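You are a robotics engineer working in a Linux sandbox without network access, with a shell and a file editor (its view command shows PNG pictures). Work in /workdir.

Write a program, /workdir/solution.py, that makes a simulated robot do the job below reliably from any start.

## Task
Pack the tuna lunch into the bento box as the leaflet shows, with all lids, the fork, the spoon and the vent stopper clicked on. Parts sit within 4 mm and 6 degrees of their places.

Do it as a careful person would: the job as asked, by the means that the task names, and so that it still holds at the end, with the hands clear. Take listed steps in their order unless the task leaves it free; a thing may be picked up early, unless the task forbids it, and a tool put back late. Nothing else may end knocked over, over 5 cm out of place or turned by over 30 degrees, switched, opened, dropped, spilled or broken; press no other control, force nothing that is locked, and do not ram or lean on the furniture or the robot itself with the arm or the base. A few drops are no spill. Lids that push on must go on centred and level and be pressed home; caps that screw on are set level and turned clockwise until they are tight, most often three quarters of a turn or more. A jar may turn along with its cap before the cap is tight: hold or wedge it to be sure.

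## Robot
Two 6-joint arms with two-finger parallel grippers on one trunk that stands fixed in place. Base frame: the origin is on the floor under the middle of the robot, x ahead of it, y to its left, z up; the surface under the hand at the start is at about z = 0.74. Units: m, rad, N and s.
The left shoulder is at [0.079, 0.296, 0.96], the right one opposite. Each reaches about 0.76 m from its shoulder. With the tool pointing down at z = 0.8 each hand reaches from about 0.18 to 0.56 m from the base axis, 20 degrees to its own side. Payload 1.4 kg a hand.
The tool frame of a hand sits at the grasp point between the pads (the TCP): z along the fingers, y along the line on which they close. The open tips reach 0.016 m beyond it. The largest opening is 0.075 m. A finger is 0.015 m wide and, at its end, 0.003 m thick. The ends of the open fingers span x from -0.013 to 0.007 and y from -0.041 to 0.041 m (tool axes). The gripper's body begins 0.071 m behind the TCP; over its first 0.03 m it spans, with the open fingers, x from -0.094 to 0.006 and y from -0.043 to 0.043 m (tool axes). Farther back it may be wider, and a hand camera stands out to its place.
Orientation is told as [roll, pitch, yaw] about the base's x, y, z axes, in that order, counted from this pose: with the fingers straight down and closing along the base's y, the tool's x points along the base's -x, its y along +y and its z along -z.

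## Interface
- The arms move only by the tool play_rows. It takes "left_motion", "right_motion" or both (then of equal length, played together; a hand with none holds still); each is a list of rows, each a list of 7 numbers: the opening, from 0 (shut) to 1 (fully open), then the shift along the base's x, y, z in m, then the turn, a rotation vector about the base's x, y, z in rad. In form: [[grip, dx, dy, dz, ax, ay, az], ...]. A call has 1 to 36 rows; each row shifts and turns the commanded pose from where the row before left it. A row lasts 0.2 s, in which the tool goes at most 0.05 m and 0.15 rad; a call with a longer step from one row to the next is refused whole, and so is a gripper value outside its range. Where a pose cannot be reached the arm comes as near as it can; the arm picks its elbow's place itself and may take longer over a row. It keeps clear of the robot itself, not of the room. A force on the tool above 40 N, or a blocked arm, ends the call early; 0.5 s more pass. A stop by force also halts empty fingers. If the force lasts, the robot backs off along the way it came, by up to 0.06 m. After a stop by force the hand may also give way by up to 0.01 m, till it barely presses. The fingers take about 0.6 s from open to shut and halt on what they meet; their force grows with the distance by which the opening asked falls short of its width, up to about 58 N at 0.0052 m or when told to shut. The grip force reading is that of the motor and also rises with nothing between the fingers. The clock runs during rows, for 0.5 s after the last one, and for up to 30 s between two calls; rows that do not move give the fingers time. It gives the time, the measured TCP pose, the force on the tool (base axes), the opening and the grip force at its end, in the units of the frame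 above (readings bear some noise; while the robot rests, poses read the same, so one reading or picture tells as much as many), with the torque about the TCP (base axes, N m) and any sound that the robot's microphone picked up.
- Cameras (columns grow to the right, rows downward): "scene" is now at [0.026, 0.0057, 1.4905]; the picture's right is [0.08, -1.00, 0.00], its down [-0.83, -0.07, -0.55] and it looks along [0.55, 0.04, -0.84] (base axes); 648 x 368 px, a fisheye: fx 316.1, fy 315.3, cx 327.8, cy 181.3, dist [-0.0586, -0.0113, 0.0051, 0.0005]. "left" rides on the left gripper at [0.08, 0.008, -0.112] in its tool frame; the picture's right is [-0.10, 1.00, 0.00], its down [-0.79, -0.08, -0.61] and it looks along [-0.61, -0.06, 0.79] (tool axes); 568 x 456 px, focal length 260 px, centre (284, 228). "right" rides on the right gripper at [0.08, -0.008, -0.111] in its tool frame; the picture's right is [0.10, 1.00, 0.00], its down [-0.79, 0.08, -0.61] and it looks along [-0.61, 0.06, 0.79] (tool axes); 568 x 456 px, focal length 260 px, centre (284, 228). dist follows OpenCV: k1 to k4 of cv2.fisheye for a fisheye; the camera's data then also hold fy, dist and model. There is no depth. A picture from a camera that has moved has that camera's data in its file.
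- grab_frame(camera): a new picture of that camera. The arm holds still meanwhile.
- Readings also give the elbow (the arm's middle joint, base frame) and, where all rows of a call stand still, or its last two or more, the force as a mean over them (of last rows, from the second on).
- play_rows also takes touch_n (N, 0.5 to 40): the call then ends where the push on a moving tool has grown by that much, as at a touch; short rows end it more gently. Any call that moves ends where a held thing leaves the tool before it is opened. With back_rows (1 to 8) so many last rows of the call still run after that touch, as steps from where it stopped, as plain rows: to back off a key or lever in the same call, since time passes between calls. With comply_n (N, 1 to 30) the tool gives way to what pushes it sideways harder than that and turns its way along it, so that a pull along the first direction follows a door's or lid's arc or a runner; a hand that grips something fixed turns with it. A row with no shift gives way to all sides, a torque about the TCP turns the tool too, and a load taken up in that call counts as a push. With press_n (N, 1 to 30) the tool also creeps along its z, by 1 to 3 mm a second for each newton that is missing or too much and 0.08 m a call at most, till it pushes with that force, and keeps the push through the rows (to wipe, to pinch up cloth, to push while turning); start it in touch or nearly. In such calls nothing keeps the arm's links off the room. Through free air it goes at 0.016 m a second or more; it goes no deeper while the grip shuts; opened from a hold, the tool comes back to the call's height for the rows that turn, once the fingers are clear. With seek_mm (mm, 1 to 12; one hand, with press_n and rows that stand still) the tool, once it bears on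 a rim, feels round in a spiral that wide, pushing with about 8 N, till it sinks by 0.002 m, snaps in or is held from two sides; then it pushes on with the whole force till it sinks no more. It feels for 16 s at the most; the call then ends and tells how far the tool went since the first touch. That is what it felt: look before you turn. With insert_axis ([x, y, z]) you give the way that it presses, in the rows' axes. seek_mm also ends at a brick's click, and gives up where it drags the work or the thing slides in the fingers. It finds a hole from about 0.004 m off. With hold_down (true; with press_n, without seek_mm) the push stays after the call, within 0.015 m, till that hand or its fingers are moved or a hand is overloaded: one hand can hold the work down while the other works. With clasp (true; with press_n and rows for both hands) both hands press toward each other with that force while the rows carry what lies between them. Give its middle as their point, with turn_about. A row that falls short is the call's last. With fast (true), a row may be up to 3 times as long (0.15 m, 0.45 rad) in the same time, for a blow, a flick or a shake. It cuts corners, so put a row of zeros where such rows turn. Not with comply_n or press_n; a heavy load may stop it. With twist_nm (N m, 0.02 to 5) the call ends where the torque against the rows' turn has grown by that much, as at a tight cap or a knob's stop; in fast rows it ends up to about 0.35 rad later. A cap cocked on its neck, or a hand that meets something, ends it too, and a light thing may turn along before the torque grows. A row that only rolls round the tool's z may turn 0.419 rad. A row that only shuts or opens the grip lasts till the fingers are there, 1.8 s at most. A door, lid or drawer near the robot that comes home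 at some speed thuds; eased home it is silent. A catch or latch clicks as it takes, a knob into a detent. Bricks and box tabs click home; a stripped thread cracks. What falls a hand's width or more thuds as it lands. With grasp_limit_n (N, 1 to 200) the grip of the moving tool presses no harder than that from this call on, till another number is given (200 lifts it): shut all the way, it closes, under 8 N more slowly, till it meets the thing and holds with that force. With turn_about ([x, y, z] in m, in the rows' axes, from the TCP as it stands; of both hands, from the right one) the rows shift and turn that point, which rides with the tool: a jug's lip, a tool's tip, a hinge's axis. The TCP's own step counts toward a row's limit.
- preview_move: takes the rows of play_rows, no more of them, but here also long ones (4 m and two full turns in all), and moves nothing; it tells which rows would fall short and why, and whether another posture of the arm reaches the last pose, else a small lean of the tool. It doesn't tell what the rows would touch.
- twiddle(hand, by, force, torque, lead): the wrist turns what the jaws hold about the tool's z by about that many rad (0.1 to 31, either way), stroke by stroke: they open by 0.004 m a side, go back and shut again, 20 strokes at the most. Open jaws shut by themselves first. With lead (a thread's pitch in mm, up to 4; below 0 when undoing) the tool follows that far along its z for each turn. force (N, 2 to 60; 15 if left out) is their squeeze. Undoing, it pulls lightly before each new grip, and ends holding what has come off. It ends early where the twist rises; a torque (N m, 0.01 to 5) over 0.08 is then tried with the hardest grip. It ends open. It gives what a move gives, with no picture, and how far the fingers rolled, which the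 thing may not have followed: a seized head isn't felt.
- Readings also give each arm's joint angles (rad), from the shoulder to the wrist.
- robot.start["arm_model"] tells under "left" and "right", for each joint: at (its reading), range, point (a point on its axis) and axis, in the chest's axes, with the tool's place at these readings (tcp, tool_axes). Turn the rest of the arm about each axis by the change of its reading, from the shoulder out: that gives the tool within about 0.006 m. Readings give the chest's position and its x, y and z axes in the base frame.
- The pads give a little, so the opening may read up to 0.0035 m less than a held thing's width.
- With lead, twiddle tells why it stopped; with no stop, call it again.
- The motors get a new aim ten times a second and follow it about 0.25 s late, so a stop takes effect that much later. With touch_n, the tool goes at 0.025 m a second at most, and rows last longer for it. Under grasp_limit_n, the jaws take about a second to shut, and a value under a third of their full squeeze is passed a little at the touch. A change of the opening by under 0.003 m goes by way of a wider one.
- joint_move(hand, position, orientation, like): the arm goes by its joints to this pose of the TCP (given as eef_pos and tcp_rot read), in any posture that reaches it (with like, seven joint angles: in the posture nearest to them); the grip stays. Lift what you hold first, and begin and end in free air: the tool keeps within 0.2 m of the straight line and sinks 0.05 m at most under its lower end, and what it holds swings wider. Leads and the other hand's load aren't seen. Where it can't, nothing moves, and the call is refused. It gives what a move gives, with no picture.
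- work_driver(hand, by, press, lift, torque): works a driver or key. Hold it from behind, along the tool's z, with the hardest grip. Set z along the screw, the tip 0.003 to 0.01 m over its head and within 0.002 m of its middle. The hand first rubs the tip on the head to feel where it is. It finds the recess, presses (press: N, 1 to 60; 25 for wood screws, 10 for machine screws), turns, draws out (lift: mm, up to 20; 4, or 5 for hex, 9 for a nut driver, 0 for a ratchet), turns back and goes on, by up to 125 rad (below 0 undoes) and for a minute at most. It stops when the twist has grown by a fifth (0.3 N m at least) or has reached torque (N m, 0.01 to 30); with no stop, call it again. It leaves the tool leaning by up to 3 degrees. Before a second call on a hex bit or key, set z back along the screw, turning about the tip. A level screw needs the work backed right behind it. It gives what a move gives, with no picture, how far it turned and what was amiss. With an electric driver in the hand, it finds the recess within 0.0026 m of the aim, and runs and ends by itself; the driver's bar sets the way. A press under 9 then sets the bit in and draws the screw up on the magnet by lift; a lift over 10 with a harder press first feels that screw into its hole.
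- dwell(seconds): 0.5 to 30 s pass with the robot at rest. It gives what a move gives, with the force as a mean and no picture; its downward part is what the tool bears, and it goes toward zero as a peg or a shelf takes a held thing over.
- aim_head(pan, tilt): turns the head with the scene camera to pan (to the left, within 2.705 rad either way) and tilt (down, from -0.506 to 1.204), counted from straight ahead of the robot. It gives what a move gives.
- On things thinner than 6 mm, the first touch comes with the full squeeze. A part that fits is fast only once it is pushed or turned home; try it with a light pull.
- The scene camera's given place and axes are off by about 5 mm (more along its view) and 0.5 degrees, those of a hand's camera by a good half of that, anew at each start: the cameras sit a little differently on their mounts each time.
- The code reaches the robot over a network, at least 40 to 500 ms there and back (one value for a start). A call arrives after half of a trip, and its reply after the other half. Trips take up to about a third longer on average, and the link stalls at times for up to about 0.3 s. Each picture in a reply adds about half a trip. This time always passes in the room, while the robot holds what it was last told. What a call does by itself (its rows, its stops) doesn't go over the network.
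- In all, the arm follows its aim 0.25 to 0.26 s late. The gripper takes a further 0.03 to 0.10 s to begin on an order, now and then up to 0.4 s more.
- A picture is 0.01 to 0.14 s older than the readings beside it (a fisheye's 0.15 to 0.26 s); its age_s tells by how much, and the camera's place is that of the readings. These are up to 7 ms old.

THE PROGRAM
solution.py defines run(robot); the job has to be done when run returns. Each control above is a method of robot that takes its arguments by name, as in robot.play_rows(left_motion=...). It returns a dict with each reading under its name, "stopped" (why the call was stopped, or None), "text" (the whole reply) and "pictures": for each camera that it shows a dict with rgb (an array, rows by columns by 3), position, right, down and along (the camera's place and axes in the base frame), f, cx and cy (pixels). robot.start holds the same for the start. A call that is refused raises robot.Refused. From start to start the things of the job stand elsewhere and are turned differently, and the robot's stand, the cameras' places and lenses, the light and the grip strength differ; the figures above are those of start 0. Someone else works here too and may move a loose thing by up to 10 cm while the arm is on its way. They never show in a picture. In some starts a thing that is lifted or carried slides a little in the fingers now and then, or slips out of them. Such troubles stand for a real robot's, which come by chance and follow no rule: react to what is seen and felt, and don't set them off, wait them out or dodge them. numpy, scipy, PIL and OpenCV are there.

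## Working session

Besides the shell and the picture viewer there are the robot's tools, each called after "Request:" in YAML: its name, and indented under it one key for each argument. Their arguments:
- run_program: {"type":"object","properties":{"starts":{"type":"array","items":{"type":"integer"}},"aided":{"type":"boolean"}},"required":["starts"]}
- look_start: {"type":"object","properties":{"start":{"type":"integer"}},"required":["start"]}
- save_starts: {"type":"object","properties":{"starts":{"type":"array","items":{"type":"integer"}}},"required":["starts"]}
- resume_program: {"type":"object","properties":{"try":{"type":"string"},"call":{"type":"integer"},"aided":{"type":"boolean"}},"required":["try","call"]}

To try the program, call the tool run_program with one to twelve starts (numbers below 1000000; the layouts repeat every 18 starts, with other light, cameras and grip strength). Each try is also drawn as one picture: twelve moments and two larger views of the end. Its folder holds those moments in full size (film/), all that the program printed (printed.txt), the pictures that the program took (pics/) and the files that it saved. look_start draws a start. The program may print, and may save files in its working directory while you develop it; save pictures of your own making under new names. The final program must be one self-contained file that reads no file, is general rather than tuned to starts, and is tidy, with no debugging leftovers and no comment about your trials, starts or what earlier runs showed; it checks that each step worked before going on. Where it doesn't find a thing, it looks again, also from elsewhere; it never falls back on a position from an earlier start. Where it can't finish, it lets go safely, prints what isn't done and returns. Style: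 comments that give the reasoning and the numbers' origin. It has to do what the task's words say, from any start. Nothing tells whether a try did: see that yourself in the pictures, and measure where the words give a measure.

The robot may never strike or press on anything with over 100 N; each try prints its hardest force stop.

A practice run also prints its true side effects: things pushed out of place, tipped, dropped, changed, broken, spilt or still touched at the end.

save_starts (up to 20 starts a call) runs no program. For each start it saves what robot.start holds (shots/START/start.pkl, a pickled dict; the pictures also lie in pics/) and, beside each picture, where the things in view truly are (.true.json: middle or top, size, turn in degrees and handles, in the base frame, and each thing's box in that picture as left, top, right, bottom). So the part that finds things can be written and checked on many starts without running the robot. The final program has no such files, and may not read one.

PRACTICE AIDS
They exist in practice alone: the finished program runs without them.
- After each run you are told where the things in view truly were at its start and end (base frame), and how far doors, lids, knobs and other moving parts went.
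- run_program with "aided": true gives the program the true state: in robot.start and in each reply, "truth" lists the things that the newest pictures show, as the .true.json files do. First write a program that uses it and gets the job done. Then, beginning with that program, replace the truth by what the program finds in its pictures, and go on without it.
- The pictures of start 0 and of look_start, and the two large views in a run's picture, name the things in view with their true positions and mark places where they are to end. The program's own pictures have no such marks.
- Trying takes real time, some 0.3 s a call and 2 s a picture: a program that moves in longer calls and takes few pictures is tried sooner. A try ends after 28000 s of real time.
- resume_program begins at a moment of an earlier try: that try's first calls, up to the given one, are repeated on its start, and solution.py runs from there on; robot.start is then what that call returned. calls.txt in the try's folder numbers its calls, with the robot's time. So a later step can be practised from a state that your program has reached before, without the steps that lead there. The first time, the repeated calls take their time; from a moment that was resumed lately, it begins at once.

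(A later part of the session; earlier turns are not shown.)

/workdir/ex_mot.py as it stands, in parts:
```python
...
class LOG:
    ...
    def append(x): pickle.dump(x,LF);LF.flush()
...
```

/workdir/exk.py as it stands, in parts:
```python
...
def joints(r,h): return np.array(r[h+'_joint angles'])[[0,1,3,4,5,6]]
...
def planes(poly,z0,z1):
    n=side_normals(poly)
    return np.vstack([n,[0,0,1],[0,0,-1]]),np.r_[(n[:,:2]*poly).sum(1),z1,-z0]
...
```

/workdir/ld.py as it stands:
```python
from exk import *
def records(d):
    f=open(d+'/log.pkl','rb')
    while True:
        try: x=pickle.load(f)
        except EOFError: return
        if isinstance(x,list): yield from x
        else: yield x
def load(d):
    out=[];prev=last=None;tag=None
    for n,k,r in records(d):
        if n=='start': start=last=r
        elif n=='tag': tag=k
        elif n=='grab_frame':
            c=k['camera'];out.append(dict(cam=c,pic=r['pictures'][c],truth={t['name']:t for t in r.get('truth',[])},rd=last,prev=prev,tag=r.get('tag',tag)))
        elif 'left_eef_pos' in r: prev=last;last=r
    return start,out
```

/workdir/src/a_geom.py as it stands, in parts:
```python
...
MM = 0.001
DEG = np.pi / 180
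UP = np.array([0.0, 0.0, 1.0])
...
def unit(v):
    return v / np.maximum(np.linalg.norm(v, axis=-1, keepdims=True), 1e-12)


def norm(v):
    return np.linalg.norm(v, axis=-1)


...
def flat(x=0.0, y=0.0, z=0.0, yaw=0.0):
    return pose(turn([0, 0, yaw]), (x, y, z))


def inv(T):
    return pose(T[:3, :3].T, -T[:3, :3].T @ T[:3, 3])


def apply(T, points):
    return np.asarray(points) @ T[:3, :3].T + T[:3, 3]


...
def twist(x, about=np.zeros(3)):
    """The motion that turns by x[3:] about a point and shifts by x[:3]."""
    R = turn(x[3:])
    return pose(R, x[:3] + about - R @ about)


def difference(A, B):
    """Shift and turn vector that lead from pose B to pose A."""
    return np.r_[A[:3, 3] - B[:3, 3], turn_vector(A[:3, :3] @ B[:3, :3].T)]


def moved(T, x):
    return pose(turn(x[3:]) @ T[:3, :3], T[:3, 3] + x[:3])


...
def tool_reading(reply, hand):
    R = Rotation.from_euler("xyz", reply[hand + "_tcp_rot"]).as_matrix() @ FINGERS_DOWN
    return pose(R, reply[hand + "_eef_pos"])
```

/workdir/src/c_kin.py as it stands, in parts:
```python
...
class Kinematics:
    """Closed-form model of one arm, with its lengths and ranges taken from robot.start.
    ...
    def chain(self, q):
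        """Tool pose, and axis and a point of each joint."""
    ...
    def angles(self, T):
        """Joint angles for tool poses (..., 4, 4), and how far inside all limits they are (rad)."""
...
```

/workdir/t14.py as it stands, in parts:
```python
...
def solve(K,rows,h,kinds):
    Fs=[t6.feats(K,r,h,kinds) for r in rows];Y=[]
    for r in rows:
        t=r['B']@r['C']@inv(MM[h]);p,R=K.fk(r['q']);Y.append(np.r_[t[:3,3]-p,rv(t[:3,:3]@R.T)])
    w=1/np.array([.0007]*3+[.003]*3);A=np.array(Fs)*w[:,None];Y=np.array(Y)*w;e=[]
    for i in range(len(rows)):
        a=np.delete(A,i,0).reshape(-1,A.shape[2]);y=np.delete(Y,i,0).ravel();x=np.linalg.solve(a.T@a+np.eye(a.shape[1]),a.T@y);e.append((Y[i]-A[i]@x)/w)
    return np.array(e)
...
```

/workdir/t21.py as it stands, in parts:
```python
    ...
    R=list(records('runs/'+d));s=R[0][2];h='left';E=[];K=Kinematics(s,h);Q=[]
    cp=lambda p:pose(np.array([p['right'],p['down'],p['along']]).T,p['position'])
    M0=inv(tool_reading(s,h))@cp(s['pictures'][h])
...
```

```bash
cd /workdir; export OMP_NUM_THREADS=1 OPENBLAS_NUM_THREADS=1
cat > src/b1_solid.py <<'E'

# ---------------------------------------------------------------- shapes built of upright prisms

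def oblong(a, b, radius=0.0, at=(0, 0)):
    """Outline with half sides a and b, anticlockwise."""
    if radius <= 0:
        return np.array([[a, -b], [a, b], [-a, b], [-a, -b]], float) + at
    corners = []
    for k, (sx, sy) in enumerate(((1, 1), (-1, 1), (-1, -1), (1, -1))):
        t = (k + np.linspace(0, 1, 5)) * np.pi / 2
        corners.append(np.c_[sx * (a - radius) + radius * np.cos(t), sy * (b - radius) + radius * np.sin(t)])
    return np.vstack(corners) + at


def oval(a, b=None, at=(0, 0), sides=32):
    t = np.arange(sides) * 2 * np.pi / sides
    return np.c_[a * np.cos(t), (b or a) * np.sin(t)] / np.cos(np.pi / sides) ** 0.5 + at


def side_normals(outline):
    along = unit(np.roll(outline, -1, 0) - outline)
    return np.c_[along[:, 1], -along[:, 0], np.zeros(len(along))]


def ray_span(planes, starts, directions):
    """Distances at which rays enter and leave a convex body."""
    rate = directions @ planes[0].T
    t = (planes[1] - starts @ planes[0].T) / np.where(np.abs(rate) < 1e-9, 1e-9, rate)
    return np.where(rate <= -1e-9, t, -9).max(1), np.where(rate > -1e-9, t, 9).min(1)


RIM, FLANK, HOLLOW = 0, 1, 2  # a sharp edge, a line on a round side, the foot of an inner wall


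class Solid:
    """A convex prism (given in mm), perhaps hollow from the top, with points along its edges."""

    def __init__(self, colour, outline, bottom, top, bevel=0.0, inner=None, floor=0.0,
                 weight=1.0, filled=False, axes=np.eye(3), step=3.0):
        self.colour = colour
        outline = np.array(outline, float)
        self.body = self._planes(outline, bottom, top, axes)
        self.cavity = None if inner is None else self._planes(inner, floor, top + 100, axes)
        self.corners = np.vstack([np.c_[outline, np.full(len(outline), z)] for z in (bottom, top)]) @ axes.T * MM
        self.middle = self.corners.mean(0)
        self.radius = norm(self.corners - self.middle).max()
        rows = []

        def add(a, b, normal1, normal2, kind):
            length = norm(b - a)
            count = max(1, round(length / step))
            for share in (np.arange(count) + 0.5) / count:
                vectors = np.array([(a + (b - a) * share) * MM, (b - a) / length, normal1, normal2]) @ axes.T
                rows.append(np.r_[vectors.ravel(), kind, bevel * MM, weight * length / count / 3])

        for ring, sign, low in ((outline, 1, bottom), (inner, -1, floor)):
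            if ring is None or not weight:
                continue
            normals = side_normals(ring) * sign
            for i, (a, b) in enumerate(zip(ring, np.roll(ring, -1, 0))):
                add(np.r_[a, top], np.r_[b, top], normals[i], UP, RIM)
                sharp = normals[i - 1] @ normals[i] < 0.7
                if sign > 0:
                    add(np.r_[a, low], np.r_[b, low], normals[i], -UP, RIM)
                    add(np.r_[a, low], np.r_[a, top], normals[i - 1], normals[i], RIM if sharp else FLANK)
                elif not filled:
                    add(np.r_[a, low], np.r_[b, low], normals[i], UP, HOLLOW)
        self.edges = np.array(rows).reshape(-1, 15)

    @staticmethod
    def _planes(outline, bottom, top, axes):
        normals = side_normals(outline)
        return np.vstack([normals, UP, -UP]) @ axes.T, np.r_[(normals[:, :2] * outline).sum(1), top, -bottom] * MM

    def depth(self, starts, directions, lengths):
        """Distance at which each ray first passes through material (inf if it doesn't)."""
        result = np.full(len(starts), np.inf)
        to_middle = self.middle - starts
        nearest = np.clip((to_middle * directions).sum(1), 0, lengths)
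        k = np.flatnonzero(((to_middle - directions * nearest[:, None]) ** 2).sum(1) < self.radius ** 2)
        if len(k):
            enter, leave = ray_span(self.body, starts[k], directions[k])
            enter, leave = np.maximum(enter, 0), np.minimum(leave, lengths[k])
            through = leave - enter
            if self.cavity is not None:
                a, b = ray_span(self.cavity, starts[k], directions[k])
                a, b = np.maximum(a, enter), np.minimum(b, leave)
                through -= np.maximum(b - a, 0)
                enter = np.where((b > a) & (a <= enter + 1e-6), b, enter)
            result[k] = np.where(through > 0.3 * MM, enter, np.inf)
        return result

    def distance(self, points):
        """About how far points lie outside the material (below zero: inside)."""
        outside = (points @ self.body[0].T - self.body[1]).max(1)
        if self.cavity is None:
            return outside
        return np.maximum(outside, (self.cavity[1] - points @ self.cavity[0].T).min(1))


class Shape:
    """A rigid thing made of solids. Its origin is the middle of the face that it stands on."""

    def __init__(self, *solids):
        self.solids = solids
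        self.edges = np.vstack([s.edges for s in solids])
        self.colours = np.concatenate([np.full(len(s.edges), s.colour) for s in solids])
        self.corners = np.vstack([s.corners for s in solids])
        self.low, self.high = self.corners.min(0), self.corners.max(0)
        self.middle = (self.low + self.high) / 2
        self.radius = norm(self.corners - self.middle).max()

    def distance(self, points):
        return np.min([s.distance(points) for s in self.solids], axis=0)


def cast(things, starts, directions, lengths):
    """First hit of rays on a list of (shape, pose): its distance, its colour and which thing it is."""
    best, colour, which = np.full(len(starts), np.inf), np.full(len(starts), -1), np.full(len(starts), -1)
    for i, (shape, T) in enumerate(things):
        to_middle = apply(T, shape.middle) - starts
        nearest = np.clip((to_middle * directions).sum(1), 0, lengths)
        k = np.flatnonzero(((to_middle - directions * nearest[:, None]) ** 2).sum(1) < shape.radius ** 2)
        if not len(k):
            continue
        local = (starts[k] - T[:3, 3]) @ T[:3, :3], directions[k] @ T[:3, :3], lengths[k]
        for solid in shape.solids:
            depth = solid.depth(*local)
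            nearer = depth < best[k]
            best[k[nearer]], colour[k[nearer]], which[k[nearer]] = depth[nearer], solid.colour, i
    return best, colour, which

E
cat > src/b2_parts.py <<'E'

# ---------------------------------------------------------------- the parts (mm, measured from close-up pictures)

TEAL, BLUE, PURPLE, RED, ORANGE, YELLOW, GREEN, LIME, RUST, WHITE, DARK = range(11)


def box_shape():
    solids = [Solid(TEAL, oblong(128, 88, 6), 0, 62, 1.2, oblong(125, 85, 3), 3)]
    solids += [Solid(TEAL, oval(24, at=(x, -49)), 3, 13, 0, oval(21.5, at=(x, -49)), 3) for x in (-78, 0, 78)]
    for s in (-1, 1):
        solids += [Solid(TEAL, oblong(1.2, 15, at=(78 + s * 27.7, 37)), 3, 13),
                   Solid(TEAL, oblong(15, 1.2, at=(78, 37 + s * 27.7)), 3, 13),
                   Solid(TEAL, oblong(1.2, 10, at=(-48 + s * 52.7, 37)), 3, 25.5),
                   Solid(TEAL, oblong(1.5, 3, at=(30 + s * 3.5, 82)), 3, 49)]
        for t in (-1, 1):
            solids += [Solid(TEAL, oblong(4, 1.2, at=(-48 + s * 40, 37 + t * 29.7)), 3, 25.5),
                       Solid(TEAL, oblong(3, 1.5, at=(s * 122, -12 + t * 3.5)), 3, 49)]
    return Shape(*solids)

E
cat > src/d_vision.py <<'E'

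# ---------------------------------------------------------------- seeing: fitting a shape's edges to a picture

# Hue (degrees), its half range, and the saturation from which a pixel begins and fully counts.
# Wood has a hue of 20 to 40 and a saturation up to 0.6, so the warm colours need more than that.
HUES = {TEAL: (182, 28, 0.12, 0.24), BLUE: (214, 16, 0.25, 0.45), PURPLE: (300, 38, 0.15, 0.3),
        RED: (0, 13, 0.3, 0.5), ORANGE: (28, 12, 0.55, 0.8), YELLOW: (46, 11, 0.5, 0.75),
        GREEN: (105, 28, 0.2, 0.4), LIME: (85, 24, 0.3, 0.5), RUST: (15, 12, 0.55, 0.8)}


def ramp(value, low, high):
    return np.clip((value - low) / (high - low), 0, 1)


class View:
    """One picture, with its lens and how well each pixel matches each colour."""

    def __init__(self, picture):
        self.lens = {k: v for k, v in picture.items() if k != "rgb"}
        u, _, v = np.linalg.svd(np.array([picture[k] for k in ("right", "down", "along")], float).T)
        self.given = pose(u @ v, picture["position"])
        self.image = cv2.GaussianBlur(picture["rgb"].astype(np.float32), (0, 0), 0.6)
        self.fisheye = picture.get("model") == "fisheye"
        self.width = self.image.shape[1]
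        # The gripper's body fills a hand camera's picture from row 300 down.
        self.height = self.image.shape[0] if self.fisheye else 300
        self.hsv = cv2.cvtColor(self.image / 255, cv2.COLOR_RGB2HSV)
        self.maps = {}

    def project(self, points):
        lens = self.lens
        xy = points[..., :2] / np.maximum(points[..., 2:], 1e-3)
        if self.fisheye:
            r = np.maximum(norm(xy), 1e-9)
            angle = np.arctan(r)
            xy = xy * (angle * np.polyval([*lens["dist"][::-1], 1], angle ** 2) / r)[..., None]
        # The given centre counts from a pixel's corner, OpenCV from its middle.
        return xy * [lens["f"], lens.get("fy", lens["f"])] + [lens["cx"] - 0.5, lens["cy"] - 0.5]

    def rays(self, pixels):
        lens = self.lens
        xy = (np.asarray(pixels, float) + 0.5 - [lens["cx"], lens["cy"]]) / [lens["f"], lens.get("fy", lens["f"])]
        if self.fisheye:
            xy = cv2.fisheye.undistortPoints(xy[:, None], np.eye(3), np.array(lens["dist"], float))[:, 0]
        return unit(np.c_[xy, np.ones(len(xy))])

    def holds(self, pixels, margin=3):
        u, v = pixels[..., 0], pixels[..., 1]
        return (u > margin) & (u < self.width - 1 - margin) & (v > margin) & (v < self.height - 1 - margin)

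    def likeness(self, colour):
        if colour not in self.maps:
            hue, saturation, value = cv2.split(self.hsv)
            if colour == WHITE:
                match = ramp(saturation, 0.4, 0.18) * ramp(value, 0.12, 0.3)
            elif colour == DARK:
                match = ramp(saturation, 0.4, 0.2) * ramp(value, 0.55, 0.35)
            else:
                middle, half, low, high = HUES[colour]
                match = ramp(np.abs((hue - middle + 180) % 360 - 180), half * 1.2, half * 0.7) * ramp(saturation, low, high)
            self.maps[colour] = match.astype(np.float32)
        return self.maps[colour]


def sample(image, pixels):
    pixels = pixels.astype(np.float32)
    return cv2.remap(image, pixels[..., 0], pixels[..., 1], cv2.INTER_LINEAR, borderMode=cv2.BORDER_REPLICATE)


def edge_points(shape, T, k=slice(None)):
    """A shape's edge points in the camera's frame, moved to where a rounded edge appears to lie."""
    edges = shape.edges[k]
    points, along, normal1, normal2 = (edges[:, i:i + 3] @ T[:3, :3].T for i in (0, 3, 6, 9))
    points += T[:3, 3]
    kind, to_eye = edges[:, 12], unit(-points)
    facing1, facing2 = (normal1 * to_eye).sum(1), (normal2 * to_eye).sum(1)
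    outline = ((facing1 > 0) != (facing2 > 0)) & (kind != HOLLOW)
    outward = unit(np.cross(along, to_eye))
    outward *= np.sign((outward * (normal1 + normal2)).sum(1))[:, None]
    corner = unit(normal1 + normal2)
    rounded = points + (edges[:, 13] * (kind == RIM))[:, None] * (
        np.where(outline[:, None], outward, corner) - normal1 - normal2)
    shown = (outline | ((facing1 > 0) & (facing2 > 0) & (kind != FLANK))) & (points[:, 2] > 0.03)
    shown &= np.abs((along * to_eye).sum(1)) < 0.97
    # The light comes from above, so at a top edge the top face is the brighter side.
    lit = ((kind == RIM) & (edges[:, 11] > 0.9) & (facing2 > 0.3)) * np.sign((normal1 * outward).sum(1))
    grazing = np.where(outline, np.maximum(facing1, facing2), np.minimum(facing1, facing2)) < 0.25
    return dict(point=rounded, start=points + 0.3 * MM * corner, along=along, outward=outward, outline=outline,
                shown=shown, lit=lit, grazing=grazing, weight=edges[:, 14], colour=shape.colours[k])


def visible_edges(view, shape, T, others):
    """The edge points that nothing hides, with their pixels and the colour expected beyond them."""
    e = edge_points(shape, T)
    e["index"], e["pixel"] = np.arange(len(shape.edges)), view.project(e["point"])
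    k = np.flatnonzero(e["shown"] & view.holds(e["pixel"]))
    things = [(shape, T), *others]
    k = k[np.isinf(cast(things, e["start"][k], unit(-e["start"][k]), norm(e["start"][k]))[0])]
    e = {name: values[k] for name, values in e.items()}
    beyond = cast(things, np.zeros((len(k), 3)), unit(e["point"] + 1.5 * MM * e["outward"]), np.full(len(k), 2.0))[1]
    e["contrast"] = e["outline"] & (beyond != e["colour"])
    e["tangent"] = unit(view.project(e["point"] + 1e-4 * e["along"]) - e["pixel"])
    normal = e["tangent"][:, ::-1] * [1, -1]
    e["normal"] = normal * np.sign(((view.project(e["point"] + 1e-4 * e["outward"]) - e["pixel"]) * normal).sum(1))[:, None]
    return e


def edge_candidates(view, e, reach):
    """For each edge point the four likeliest steps in the picture across it: offset (px) and quality."""
    offsets = np.arange(-reach - 3, reach + 4.0)
    pixels = e["pixel"][:, None] + e["normal"][:, None] * offsets[None, :, None]
    lines = [sample(view.image, pixels + e["tangent"][:, None] * side) for side in (-1.2, 0, 1.2)]
    mean = sum(lines) / 3
    slope = np.pad((mean[:, 2:] - mean[:, :-2]) / 2, ((0, 0), (1, 1), (0, 0)))
    across = np.sqrt((slope ** 2).sum(2))
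    lengthwise = (((lines[2] - lines[0])[:, 3:-3] / 2.4) ** 2).sum(2)
    here, before, after = across[:, 3:-3], across[:, 2:-4], across[:, 4:-2]
    position = offsets[3:-3] + np.clip(0.5 * (before - after) / np.minimum(before - 2 * here + after, -1e-6), -0.5, 0.5)
    relative = here / (np.sqrt((mean[:, 3:-3] ** 2).sum(2)) + 30)
    strongest = cv2.dilate(across, np.ones((1, 7), np.uint8))[:, 3:-3]
    # A good step is a peak, stands out of the grain, runs along the edge and is no halo of a stronger one.
    quality = ((here > before) & (here >= after)) * relative ** 2 / (relative ** 2 + 0.025 ** 2)
    quality *= here ** 2 / (here ** 2 + 4 * lengthwise + 1e-6) * np.clip(1.6 * here / (strongest + 1e-6), 0, 1) ** 2
    shading = np.where(slope[:, 3:-3].sum(2) * e["lit"][:, None] > 0, 0.06, 0.6)
    for colour in np.unique(e["colour"]):
        k = e["colour"] == colour
        match = sample(view.likeness(colour), pixels[k])
        inside, outside = np.maximum(match[:, 1:-5], match[:, :-6]), np.minimum(match[:, 5:-1], match[:, 6:])
        grazing = e["grazing"][k, None]  # a face seen that flat mirrors the table instead of showing its colour
        least = np.where(grazing, 0.25, 0.05)
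        quality[k] *= np.where(e["contrast"][k, None], least + (1 - least) * np.clip(inside - outside, 0, 1),
                               shading[k] * np.where(grazing, np.maximum(inside, outside), np.minimum(inside, outside)))
    quality *= view.holds(pixels[:, 3:-3], 2)
    best = np.argsort(-quality, 1)[:, :4]
    return np.take_along_axis(position, best, 1), np.take_along_axis(quality, best, 1)


def edge_jacobian(view, e, centre):
    """How far (px) each edge point moves across its edge for a shift, and a turn about `centre`."""
    rate = np.stack([((view.project(e["point"] + 1e-5 * axis) - e["pixel"]) * e["normal"]).sum(1) / 1e-5
                     for axis in np.eye(3)], 1)
    return np.c_[rate, np.cross(e["point"] - centre, rate)]


def consensus(J, position, quality, weight, prior, covariance, tries):
    """The motion that brings most edge points onto candidates, sought from several random beginnings."""
    rng = np.random.default_rng(0)
    root = np.linalg.cholesky(covariance)
    A, position, quality, weight = (np.float32(a) for a in (J @ root, position - (J @ prior)[:, None], quality, weight))
    n = A.shape[1]
    outer = (A[:, :, None] * A[:, None]).reshape(len(A), -1)
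    gain = 0.25  # neighbouring points share their errors, so four count as one

    def step(Z, width):
        miss = position - (Z @ A.T)[..., None]
        share = quality / (1 + (miss / width) ** 2) ** 2
        total = share.sum(2)
        w, residual = weight * total / (total + 0.15), (share * miss).sum(2) / (total + 1e-9)
        H = (w @ outer).reshape(-1, n, n) * (gain / width ** 2) + np.eye(n)
        change = np.linalg.solve(H, ((w * residual) @ A * (gain / width ** 2) - Z)[..., None])[..., 0]
        merit = gain * (weight * np.log1p(total / 0.15)).sum(1) - 0.5 * (Z * Z).sum(1)
        return np.float32(Z + change), merit, w, residual

    Z = np.float32(rng.normal(size=(tries, n)) * 0.8)
    Z[0] = 0
    for width in np.geomspace(max(0.8 * np.sqrt(np.median((A * A).sum(1))), 1.5), 1.2, 8 if tries > 1 else 3):
        Z = step(Z, width)[0]
    for _ in range(2 if tries > 1 else 0):
        # Thin walls give look-alike edges close together: try again along the weakly fixed directions.
        Z = Z[np.argsort(-step(Z, 1.2)[1])[:max(1, tries // 4)]]
        w = step(Z[:1], 1.2)[2][0]
        spread = np.linalg.cholesky(np.linalg.inv((w @ outer).reshape(n, n) / (9 * w.sum() + 1e-6) + np.eye(n)))
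        Z = np.float32(np.vstack([Z, Z[:1] + rng.normal(size=(tries - len(Z), n)) @ spread.T * 0.7]))
        for width in (3, 2, 1.5, 1.2, 1.2):
            Z[1:] = step(Z[1:], width)[0]
    Z = Z[[np.argmax(step(Z, 1.0)[1])]]
    for _ in range(3):
        Z, _, w, residual = step(Z, 0.9)
    return prior + root @ Z[0], w[0], residual[0]


class Fit:
    """A shape's pose in a camera's frame, fitted to the picture from a guess.

    `covariance` is that of the guess, for a shift and a turn about the shape's middle.
    """

    def __init__(self, view, shape, guess, covariance, others=(), tries=12):
        self.T, self.score, self.length, self.outline_score = guess, 0.0, 0.0, 0.0
        centre, x, reach = apply(guess, shape.middle), np.zeros(6), None
        while reach != 3:
            e = visible_edges(view, shape, self.T, others)
            if len(e["pixel"]) < 8:
                self.score = 0.0
                return
            J = edge_jacobian(view, e, centre + x[:3])
            if reach is None:
                spread = np.sqrt(np.percentile(((J @ covariance) * J).sum(1), 80))
                reach, prior, trust = int(np.clip(2.5 * spread, 5, 45)), x, covariance
            else:
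                reach = max(3, round(reach / 2.7))
                near = J.T @ J / len(J) / (reach / 2.5) ** 2
                trust = np.linalg.inv(np.linalg.inv(covariance) + near)
                prior = trust @ near @ x
            position, quality = edge_candidates(view, e, reach)
            x, w, self.residual = consensus(J, position + (J @ x)[:, None], quality, e["weight"], prior, trust,
                                            tries if reach > 4 else 1)
            self.T = twist(x, centre) @ guess
        self.edges, self.w, self.information = e, w, (J.T * w) @ J
        self.length = e["weight"].sum() * 3 * MM
        self.score = w.sum() / e["weight"].sum()
        self.outline_score = w[e["contrast"]].sum() / (e["weight"][e["contrast"]].sum() + 1)
        self.surprise = np.sqrt(x @ np.linalg.solve(covariance, x))

E
cat > src/e_belief.py <<'E'

# ---------------------------------------------------------------- one Kalman filter for arms, cameras and parts

HANDS = ("left", "right")


def spread(shift, angle):
    return np.diag(np.r_[np.broadcast_to(shift, 3), np.broadcast_to(angle, 3)] ** 2)


class Belief:
    """Where everything truly is, and how sure that is.

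    The readings are off by up to 6 degrees and 15 mm, almost wholly through errors that stay the
    same within a start: joint offsets, the arm's foot, the camera's mount, sag, and play in two
    joints. These are estimated along with the parts, so every picture of a part also calibrates
    the arm that took it. A part's pose is kept relative to what carries it.
    """

    def __init__(self, start):
        self.x, self.P = np.zeros(0), np.zeros((0, 0))
        self.slots, self.parent, self.nominal, self.shape = {}, {}, {}, {}
        self.kinematics = {hand: Kinematics(start, hand) for hand in HANDS}
        self.q, self.way, self.mount, self.q_seen = {}, {}, {}, {}
        self.head = np.eye(4)
        for hand in HANDS:
            reading = tool_reading(start, hand)
            self.q[hand] = self.q_seen[hand] = self.kinematics[hand].angles(reading)[0]
            self.way[hand] = np.zeros(6)
            self.mount[hand] = inv(reading) @ View(start["pictures"][hand]).given
            self._add((hand, "joints"), np.diag(np.array([0.5, 1, 1, 3, 2, 3]) * DEG) ** 2)
            self._add((hand, "foot"), spread([0.009, 0.004, 0.004], 0.5 * DEG))
            self._add((hand, "mount"), spread(2.5 * MM, 0.25 * DEG))
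            self._add((hand, "sag"), np.diag([0.02, 0.02, 0.05]) ** 2)
            self._add((hand, "rest"), self.REST)
        self._add("scene", spread([0.005, 0.005, 0.008], 0.5 * DEG))

    REST = spread(0.6 * MM, 0.15 * DEG)  # what the error model leaves over; it changes with posture
    PLAY = np.array([0.11, 0.01, 0, 0.01, 0.035, 0.01]) * DEG  # how far each link trails its motor
    SAG = np.array([-0.025, -0.01, -0.05])  # rad per m of lever, at shoulder, elbow and wrist

    def _add(self, key, covariance):
        if key not in self.slots:
            self.slots[key] = slice(len(self.x), len(self.x) + len(covariance))
            self.x, self.P = np.pad(self.x, (0, len(covariance))), np.pad(self.P, (0, len(covariance)))
        k = self.slots[key]
        self.x[k], self.P[k], self.P[:, k] = 0, 0, 0
        self.P[k, k] = covariance

    def _get(self, key):
        return self.x[self.slots[key]]

    def note_reading(self, hand, reading):
        q = self.kinematics[hand].angles(reading)[0]
        change = q - self.q[hand]
        change[np.abs(change) < 0.08 * DEG] = 0
        self.way[hand] = np.clip(self.way[hand] + change / (0.12 * DEG), -1, 1)
        self.q[hand] = q

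    def note_posture(self, hand):
        """Let the unmodelled error drift by how far the arm has gone since its last picture."""
        kept = np.exp(-norm((self.q[hand] - self.q_seen[hand]) * [1, 1, 1, 0.7, 0.7, 0.5]) / 0.8 - 0.03)
        k = self.slots[hand, "rest"]
        self.x[k] *= kept
        self.P[k] *= kept
        self.P[:, k] *= kept
        self.P[k, k] += (1 - kept ** 2) * self.REST
        self.q_seen[hand] = self.q[hand]

    def tool(self, hand, q=None):
        """The true tool pose at the present (or other) joint readings."""
        arm = self.kinematics[hand]
        q = self.q[hand] if q is None else q
        T, axes, points = arm.chain(q)
        levers = np.cross(axes[1:4], apply(T, [-0.03, 0, -0.13]) - points[1:4])[:, 2]
        true = q + self._get((hand, "joints")) - self.PLAY * self.way[hand]
        true[1:4] += levers * (self.SAG + self._get((hand, "sag")))
        return moved(twist(self._get((hand, "foot")), arm.foot) @ arm.chain(true)[0], self._get((hand, "rest")))

    def reading_for(self, hand, T):
        """The pose that the readings have to show for the tool to be truly at T."""
        reading = T
        for _ in range(4):
            reading = moved(reading, difference(T, self.tool(hand, self.kinematics[hand].angles(reading)[0])))
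        return reading

    def pose(self, name):
        """Pose of a part, of a hand, or of a camera such as ("left", "camera")."""
        if name is None:
            return np.eye(4)
        if name in HANDS:
            return self.tool(name)
        if name == ("scene", "camera"):
            return self.head @ twist(self._get("scene"))
        if isinstance(name, tuple):
            return self.tool(name[0]) @ self.mount[name[0]] @ twist(self._get((name[0], "mount")))
        return self.pose(self.parent[name]) @ self.nominal[name] @ twist(self._get(name), self.shape[name].middle)

    def _keys(self, name):
        if name is None:
            return []
        if name in HANDS:
            return [(name, part) for part in ("joints", "foot", "sag", "rest")]
        if isinstance(name, tuple):
            return ["scene"] if name[0] == "scene" else self._keys(name[0]) + [(name[0], "mount")]
        return self._keys(self.parent[name]) + [name]

    def relative(self, frame, name):
        """Pose of a part in a frame, and its Jacobian (shift of the part's middle, turn) by the state."""
        middle = flat(*self.shape[name].middle) if name in self.shape else np.eye(4)
        T = inv(self.pose(frame)) @ self.pose(name)
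        J = np.zeros((6, len(self.x)))
        for key in set(self._keys(frame)) ^ set(self._keys(name)):  # what both share cancels out
            for i in range(self.slots[key].start, self.slots[key].stop):
                self.x[i] += 1e-6
                other = inv(self.pose(frame)) @ self.pose(name)
                self.x[i] -= 1e-6
                change = (other[:3, :3] - T[:3, :3]) @ T[:3, :3].T
                J[:, i] = np.r_[((other - T) @ middle)[:3, 3], change[2, 1], change[0, 2], change[1, 0]] / 1e-6
        return T, J

    def covariance(self, frame, name):
        T, J = self.relative(frame, name)
        return T, J @ self.P @ J.T + spread(1e-5, 1e-4)

    def observe(self, frame, name, measured, information):
        """Take in a measured pose of a part in a frame. Large corrections are linearised twice."""
        middle = flat(*self.shape[name].middle) if name in self.shape else np.eye(4)
        before = self.x.copy()
        for _ in range(3):
            T, J = self.relative(frame, name)
            miss = difference(measured @ middle, T @ middle) + J @ (self.x - before)
            gain = self.P @ J.T @ np.linalg.solve(np.eye(6) + information @ J @ self.P @ J.T, information)
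            step, self.x = before + gain @ miss - self.x, before + gain @ miss
            if np.abs(step).max() < 0.02:
                break
        self.P -= gain @ J @ self.P
        self.P = (self.P + self.P.T) / 2

    def put(self, name, shape, T, covariance, parent=None):
        """Start a part afresh at T in its parent's frame. The covariance is in the part's own axes."""
        self.shape[name], self.parent[name], self.nominal[name] = shape, parent, T
        self._add(name, covariance)

    def attach(self, name, parent):
        """From now on the part goes with another parent; what is known about it stays."""
        T, J = self.relative(parent, name)
        A = np.eye(len(self.x))
        A[self.slots[name]] = np.kron(np.eye(2), T[:3, :3].T) @ J
        self.P = A @ self.P @ A.T
        self.x[self.slots[name]] = 0
        self.parent[name], self.nominal[name] = parent, T

    def loosen(self, name, covariance):
        self.P[self.slots[name], self.slots[name]] += covariance

E
cat > dev.py <<'E'
import glob,pickle,time,sys
def source(pat='[a-e]*.py'): return ''.join(open(f).read() for f in sorted(glob.glob('/workdir/src/'+pat)))
exec(compile(source(),'src','exec'))
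from ld import records
np.set_printoptions(linewidth=200,suppress=True,precision=2)
def draw(view,items,others=(),scale=2,crop=None):
    im=cv2.resize(np.clip(view.image,0,255).astype(np.uint8),None,fx=scale,fy=scale,interpolation=cv2.INTER_CUBIC)
    for i,(m,T) in enumerate(items):
        e=visible_edges(view,m,T,[*others,*items[:i],*items[i+1:]])
        for u,c in zip(e['pixel'],e['contrast']): cv2.circle(im,tuple(np.round(((u+.5)*scale-.5)*16).astype(int)),12,(255,0,255) if c else (255,255,0),-1,cv2.LINE_AA,4)
    if crop is not None: crop=[int(max(c,0)*scale) for c in crop];im=im[crop[1]:crop[3],crop[0]:crop[2]]
    return im
def around(view,m,T,others=(),size=300,more=()):
    uv=view.project(apply(T,m.corners));lo,hi=np.maximum(uv.min(0),0),np.minimum(uv.max(0),[view.width,view.height]);c=(lo+hi)/2;w=max((hi-lo).max()/2+8,20)
    sc=int(np.clip(np.ceil(size/2/w),1,8));im=draw(view,[(m,T),*more],others,sc,(*(c-w),*(c+w)))
    if im.size==0: return np.zeros((size,size,3),np.uint8)
    f=size/max(im.shape[:2]);return cv2.resize(im,None,fx=f,fy=f,interpolation=cv2.INTER_AREA)
def label(im,t): im=np.ascontiguousarray(im);cv2.putText(im,str(t),(2,12),0,0.45,(0,0,0),3);cv2.putText(im,str(t),(2,12),0,0.45,(255,255,255),1);return im
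def show(ims,out='/workdir/v/a.png',cols=1):
    if not isinstance(ims,list): ims=[ims]
    h=max(i.shape[0] for i in ims);w=max(i.shape[1] for i in ims);W=np.zeros((h*((len(ims)+cols-1)//cols),w*cols,3),np.uint8)
    for k,i in enumerate(ims): W[k//cols*h:k//cols*h+i.shape[0],k%cols*w:k%cols*w+i.shape[1]]=i
    cv2.imwrite(out,W[...,::-1])
def optimise(mk,par,V,free,its=3,sig=(0.002,0.02),prior=1.0,zero_mean=False):
    """V: [view,T,others,(cov about the guess T0)]"""
    par=dict(par)
    for it in range(its):
        M=mk(par);Ms=[]
        for k in free:
            for d in (0.01,-0.01):
                m=mk({**par,k:par[k]+d})
                if len(m.edges)==len(M.edges): break
            Ms.append((m,d))
        A=np.eye(len(free))/prior**2;b=np.zeros(len(free));sc=[];rs=[]
        for e in V:
            v=e[0];cov=e[3] if len(e)>3 else spread(*sig);F=Fit(v,M,e[1],cov,e[2],tries=6)
            if F.score==0: continue
            T=F.T;S=F.edges;S['point']=edge_points(M,T,S['index'])['point'];S['pixel']=v.project(S['point']);J=edge_jacobian(v,S,apply(T,M.middle))
            x=difference(T@flat(*M.middle),e[1]@flat(*M.middle))
            if len(e)<4: e[1]=T;x*=0
            K=np.stack([((v.project(edge_points(m,T,S['index'])['point'])-S['pixel'])*S['normal']).sum(1)/d for m,d in Ms],1);w=F.w*0.3;r=F.residual
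            H=(J.T*w)@J+np.linalg.inv(cov);C=(J.T*w)@K
            A+=(K.T*w)@K-C.T@np.linalg.solve(H,C);b+=(K.T*w)@r-C.T@np.linalg.solve(H,(J.T*w)@r-np.linalg.solve(cov,x));sc.append(F.score);rs.append(np.sqrt((w*r*r).sum()/w.sum()))
        x=np.linalg.solve(A,b)
        for k,d in zip(free,x): par[k]+=d*1.3
    print('n %d score %.3f rms %.3f'%(len(sc),np.mean(sc),np.mean(rs)),{k:round(float(par[k]),2) for k in free})
    return par
E
cat > t22.py <<'E'
from dev import *
AX=np.array([[0,0,1.],[1,0,0],[0,1,0]]);AY=np.array([[1.,0,0],[0,0,-1],[0,1,0]])
def ccw(p): p=np.array(p,float);return p if np.sum(p[:,0]*np.roll(p[:,1],-1)-p[:,1]*np.roll(p[:,0],-1))>0 else p[::-1]
def mk(p,gap=75):
    S=[]
    for s in (-1,1):
        g=gap/2+p['g']
        S.append(Solid(DARK,ccw([(s*g,p['z']),(s*(g+p['t0']),p['z']),(s*(g+p['t1']),0),(s*g,0)]),-5,p['x'],0.0,axes=AX,step=1.0))
        S.append(Solid(DARK,ccw([(s*g,0),(s*(g+p['t1']),0),(s*(g+p['t2']),-20),(s*g,-20)]),-5,p['x'],0.0,axes=AX,step=1.5))
        S.append(Solid(DARK,ccw([(0,p['z']),(p['f0'],p['z']),(p['f1'],-20),(0,-20)]),*sorted((-s*g,-s*(g+1))),axes=AY,step=1.5))
        S.append(Solid(DARK,ccw([(s*g,-20),(s*(g+12),-20),(s*(g+22),-45),(s*(g+22),-70),(s*g,-70)]),-45,6,weight=0,axes=AX))
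    return Shape(*S)
if __name__=='__main__':
    par=dict(g=0,z=16,t0=2,t1=5.5,t2=12,x=5,f0=-7,f1=-40);V=[]
    for st in range(18):
        s=pickle.load(open(f'shots/{st}/start.pkl','rb'))
        for h in HANDS:
            v=View(s['pictures'][h]);V.append([v,inv(v.given)@tool_reading(s,h),(),spread(.0025,.004)])
    for k in range(3): par=optimise(mk,par,V,list(par),prior=2)
    M=mk(par);F=[Fit(e[0],M,e[1],e[3]) for e in V]
    X=np.array([(inv(e[1])@f.T)[:3,3]*1000 for e,f in zip(V,F)]);print(X[::2].mean(0),X[1::2].mean(0),X.std(0),np.sort([f.outline_score for f in F]))
    show([draw(V[i][0],[(M,F[i].T)],(),3,(170,170,400,290)) for i in (0,1,6,7,12,13)],cols=2)
E
time python t22.py
```

```text
n 36 score 0.336 rms 0.475 {'g': 0.31, 'z': 15.72, 't0': 2.42, 't1': 4.86, 't2': 10.03, 'x': 6.54, 'f0': -6.62, 'f1': -32.17}
n 36 score 0.346 rms 0.461 {'g': -0.38, 'z': 13.3, 't0': 2.33, 't1': 4.45, 't2': 9.07, 'x': 7.82, 'f0': -5.06, 'f1': -29.12}
n 36 score 0.348 rms 0.459 {'g': -0.8, 'z': 11.87, 't0': 2.25, 't1': 4.21, 't2': 8.54, 'x': 8.85, 'f0': -3.94, 'f1': -27.08}
[-0.25  0.53 -1.13] [-1.72  0.18 -0.46] [2.75 2.16 2.43] [0.59 0.61 0.63 0.64 0.64 0.65 0.65 0.66 0.66 0.66 0.67 0.67 0.67 0.67 0.67 0.68 0.68 0.68 0.68 0.69 0.69 0.69 0.69 0.69 0.69 0.7  0.7  0.7  0.7  0.7  0.7  0.71 0.71 0.72 0.73 0.73]
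real	0m11.981s
user	0m11.568s
sys	0m0.281s
```

View /workdir/v/a.png

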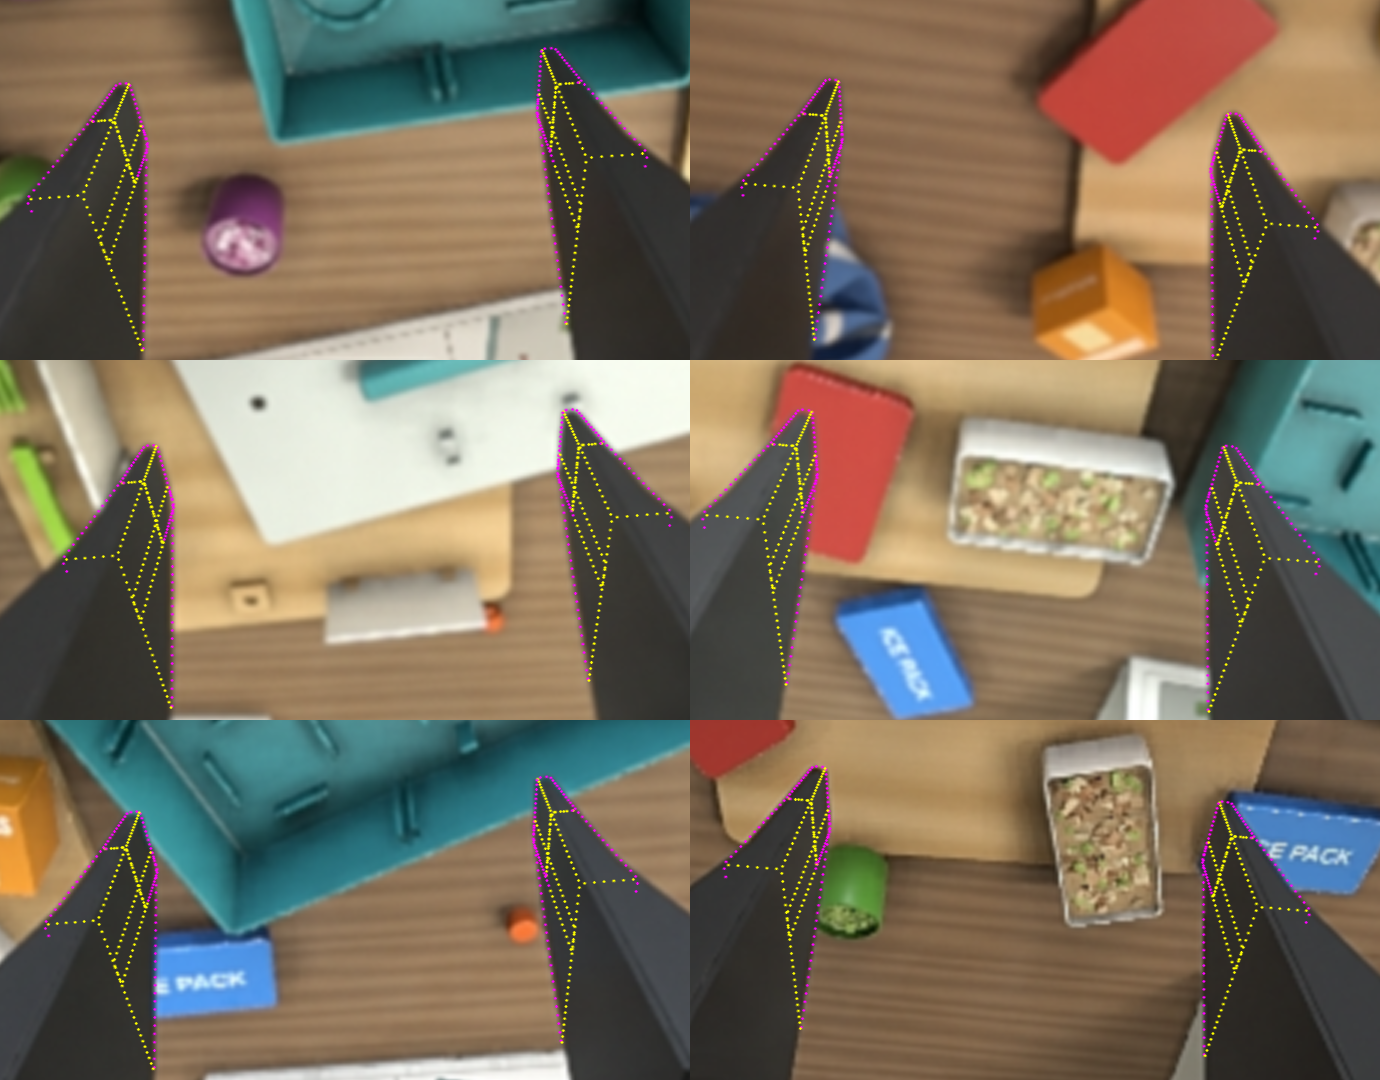

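```bash
cd /workdir; export OMP_NUM_THREADS=1 OPENBLAS_NUM_THREADS=1
python - <<'E'
import re
s=open('src/b1_solid.py').read()
s=s.replace('''    def __init__(self, *solids):
        self.solids = solids
''','''    def __init__(self, *solids, only_outline=False):
        self.solids, self.only_outline = solids, only_outline
''');open('src/b1_solid.py','w').write(s)
s=open('src/d_vision.py').read()
s=s.replace('''    e["normal"] = normal * np.sign(((view.project(e["point"] + 1e-4 * e["outward"]) - e["pixel"]) * normal).sum(1))[:, None]
    return e''','''    e["normal"] = normal * np.sign(((view.project(e["point"] + 1e-4 * e["outward"]) - e["pixel"]) * normal).sum(1))[:, None]
    return {name: values[e["contrast"]] for name, values in e.items()} if shape.only_outline else e''');open('src/d_vision.py','w').write(s)
s=open('t22.py').read()
s=s.replace('Shape(*S)','Shape(*S,only_outline=True)').replace("list(par),prior=2","[k for k in par if k not in('g','z')],prior=2").replace("(0,p['z']),(p['f0'],p['z']),(p['f1'],-20),(0,-20)","(p['x']-.5,p['z']),(p['f0'],p['z']),(p['f1'],-20),(p['x']-.5,-20)").replace(",-5,p['x']",",p['x']-1,p['x']").replace("range(3)","range(4)")
open('t22.py','w').write(s)
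E
python t22.py
```

```text
n 36 score 0.721 rms 0.396 {'t0': 3.08, 't1': 5.58, 't2': 10.95, 'x': 5.27, 'f0': -6.0, 'f1': -32.03}
n 36 score 0.721 rms 0.394 {'t0': 3.07, 't1': 5.58, 't2': 10.93, 'x': 5.29, 'f0': -6.02, 'f1': -32.03}
n 36 score 0.721 rms 0.394 {'t0': 3.07, 't1': 5.58, 't2': 10.93, 'x': 5.29, 'f0': -6.02, 'f1': -32.03}
n 36 score 0.721 rms 0.394 {'t0': 3.07, 't1': 5.58, 't2': 10.93, 'x': 5.29, 'f0': -6.02, 'f1': -32.03}
[ 0.77  0.37 -1.66] [-0.76  0.37 -1.05] [2.81 2.2  2.4 ] [0.61 0.65 0.67 0.67 0.67 0.68 0.68 0.68 0.69 0.69 0.69 0.7  0.7  0.7  0.7  0.71 0.71 0.71 0.72 0.72 0.72 0.72 0.72 0.73 0.73 0.73 0.73 0.73 0.74 0.74 0.75 0.75 0.75 0.75 0.76 0.76]
```

```bash
cd /workdir; export OMP_NUM_THREADS=1 OPENBLAS_NUM_THREADS=1
cat > t23.py <<'E'
from t22 import *
from ld import load
par={'t0': 3.07, 't1': 5.58, 't2': 10.93, 'x': 5.29, 'f0': -6.02, 'f1': -32.03,'g':0,'z':16}
for st in (3,15):
    s,P=load(f'runs/005_start{st}')
    for h in HANDS:
      for g in (0,0.3):
        out=[]
        for p in P:
            if p['tag']=='gap' and p['cam']==h and p['rd'][h+'_finger_gap']>0.01:
                v=View(p['pic']);T=inv(View(s['pictures'][h]).given)@tool_reading(s,h);gap=p['rd'][h+'_finger_gap']*1000
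                F=Fit(v,mk({**par,'g':g},gap),T,spread(.004,.0005));out.append((inv(T)@F.T)[:3,3]*1000)
        print(st,h,g,*out)
E
python t23.py
```

```text
3 left 0 [ 2.43  2.91 -1.96] [ 2.27  2.81 -1.76] [ 2.21  2.89 -1.64] [ 2.75  2.83 -2.64]
3 left 0.3 [ 1.85  2.88 -0.93] [ 1.5   2.77 -0.41] [1.18 2.85 0.05] [ 1.27  2.76 -0.39]
3 right 0 [ 2.19 -1.56 -4.47] [ 1.97 -1.55 -4.49]
3 right 0.3 [ 1.61 -1.52 -3.46] [ 0.93 -1.48 -2.76]
15 left 0 [-3.08  1.72 -3.65] [-2.91  1.74 -3.93] [-2.96  1.71 -3.84] [-2.07  1.76 -5.27]
15 left 0.3 [-3.69  1.66 -2.64] [-3.71  1.67 -2.67] [-4.06  1.61 -2.15] [-3.74  1.62 -2.87]
15 right 0 [-0.82  0.42 -2.13] [-0.99  0.45 -2.37]
15 right 0.3 [-1.41  0.49 -1.1 ] [-2.07  0.58 -0.61]
```

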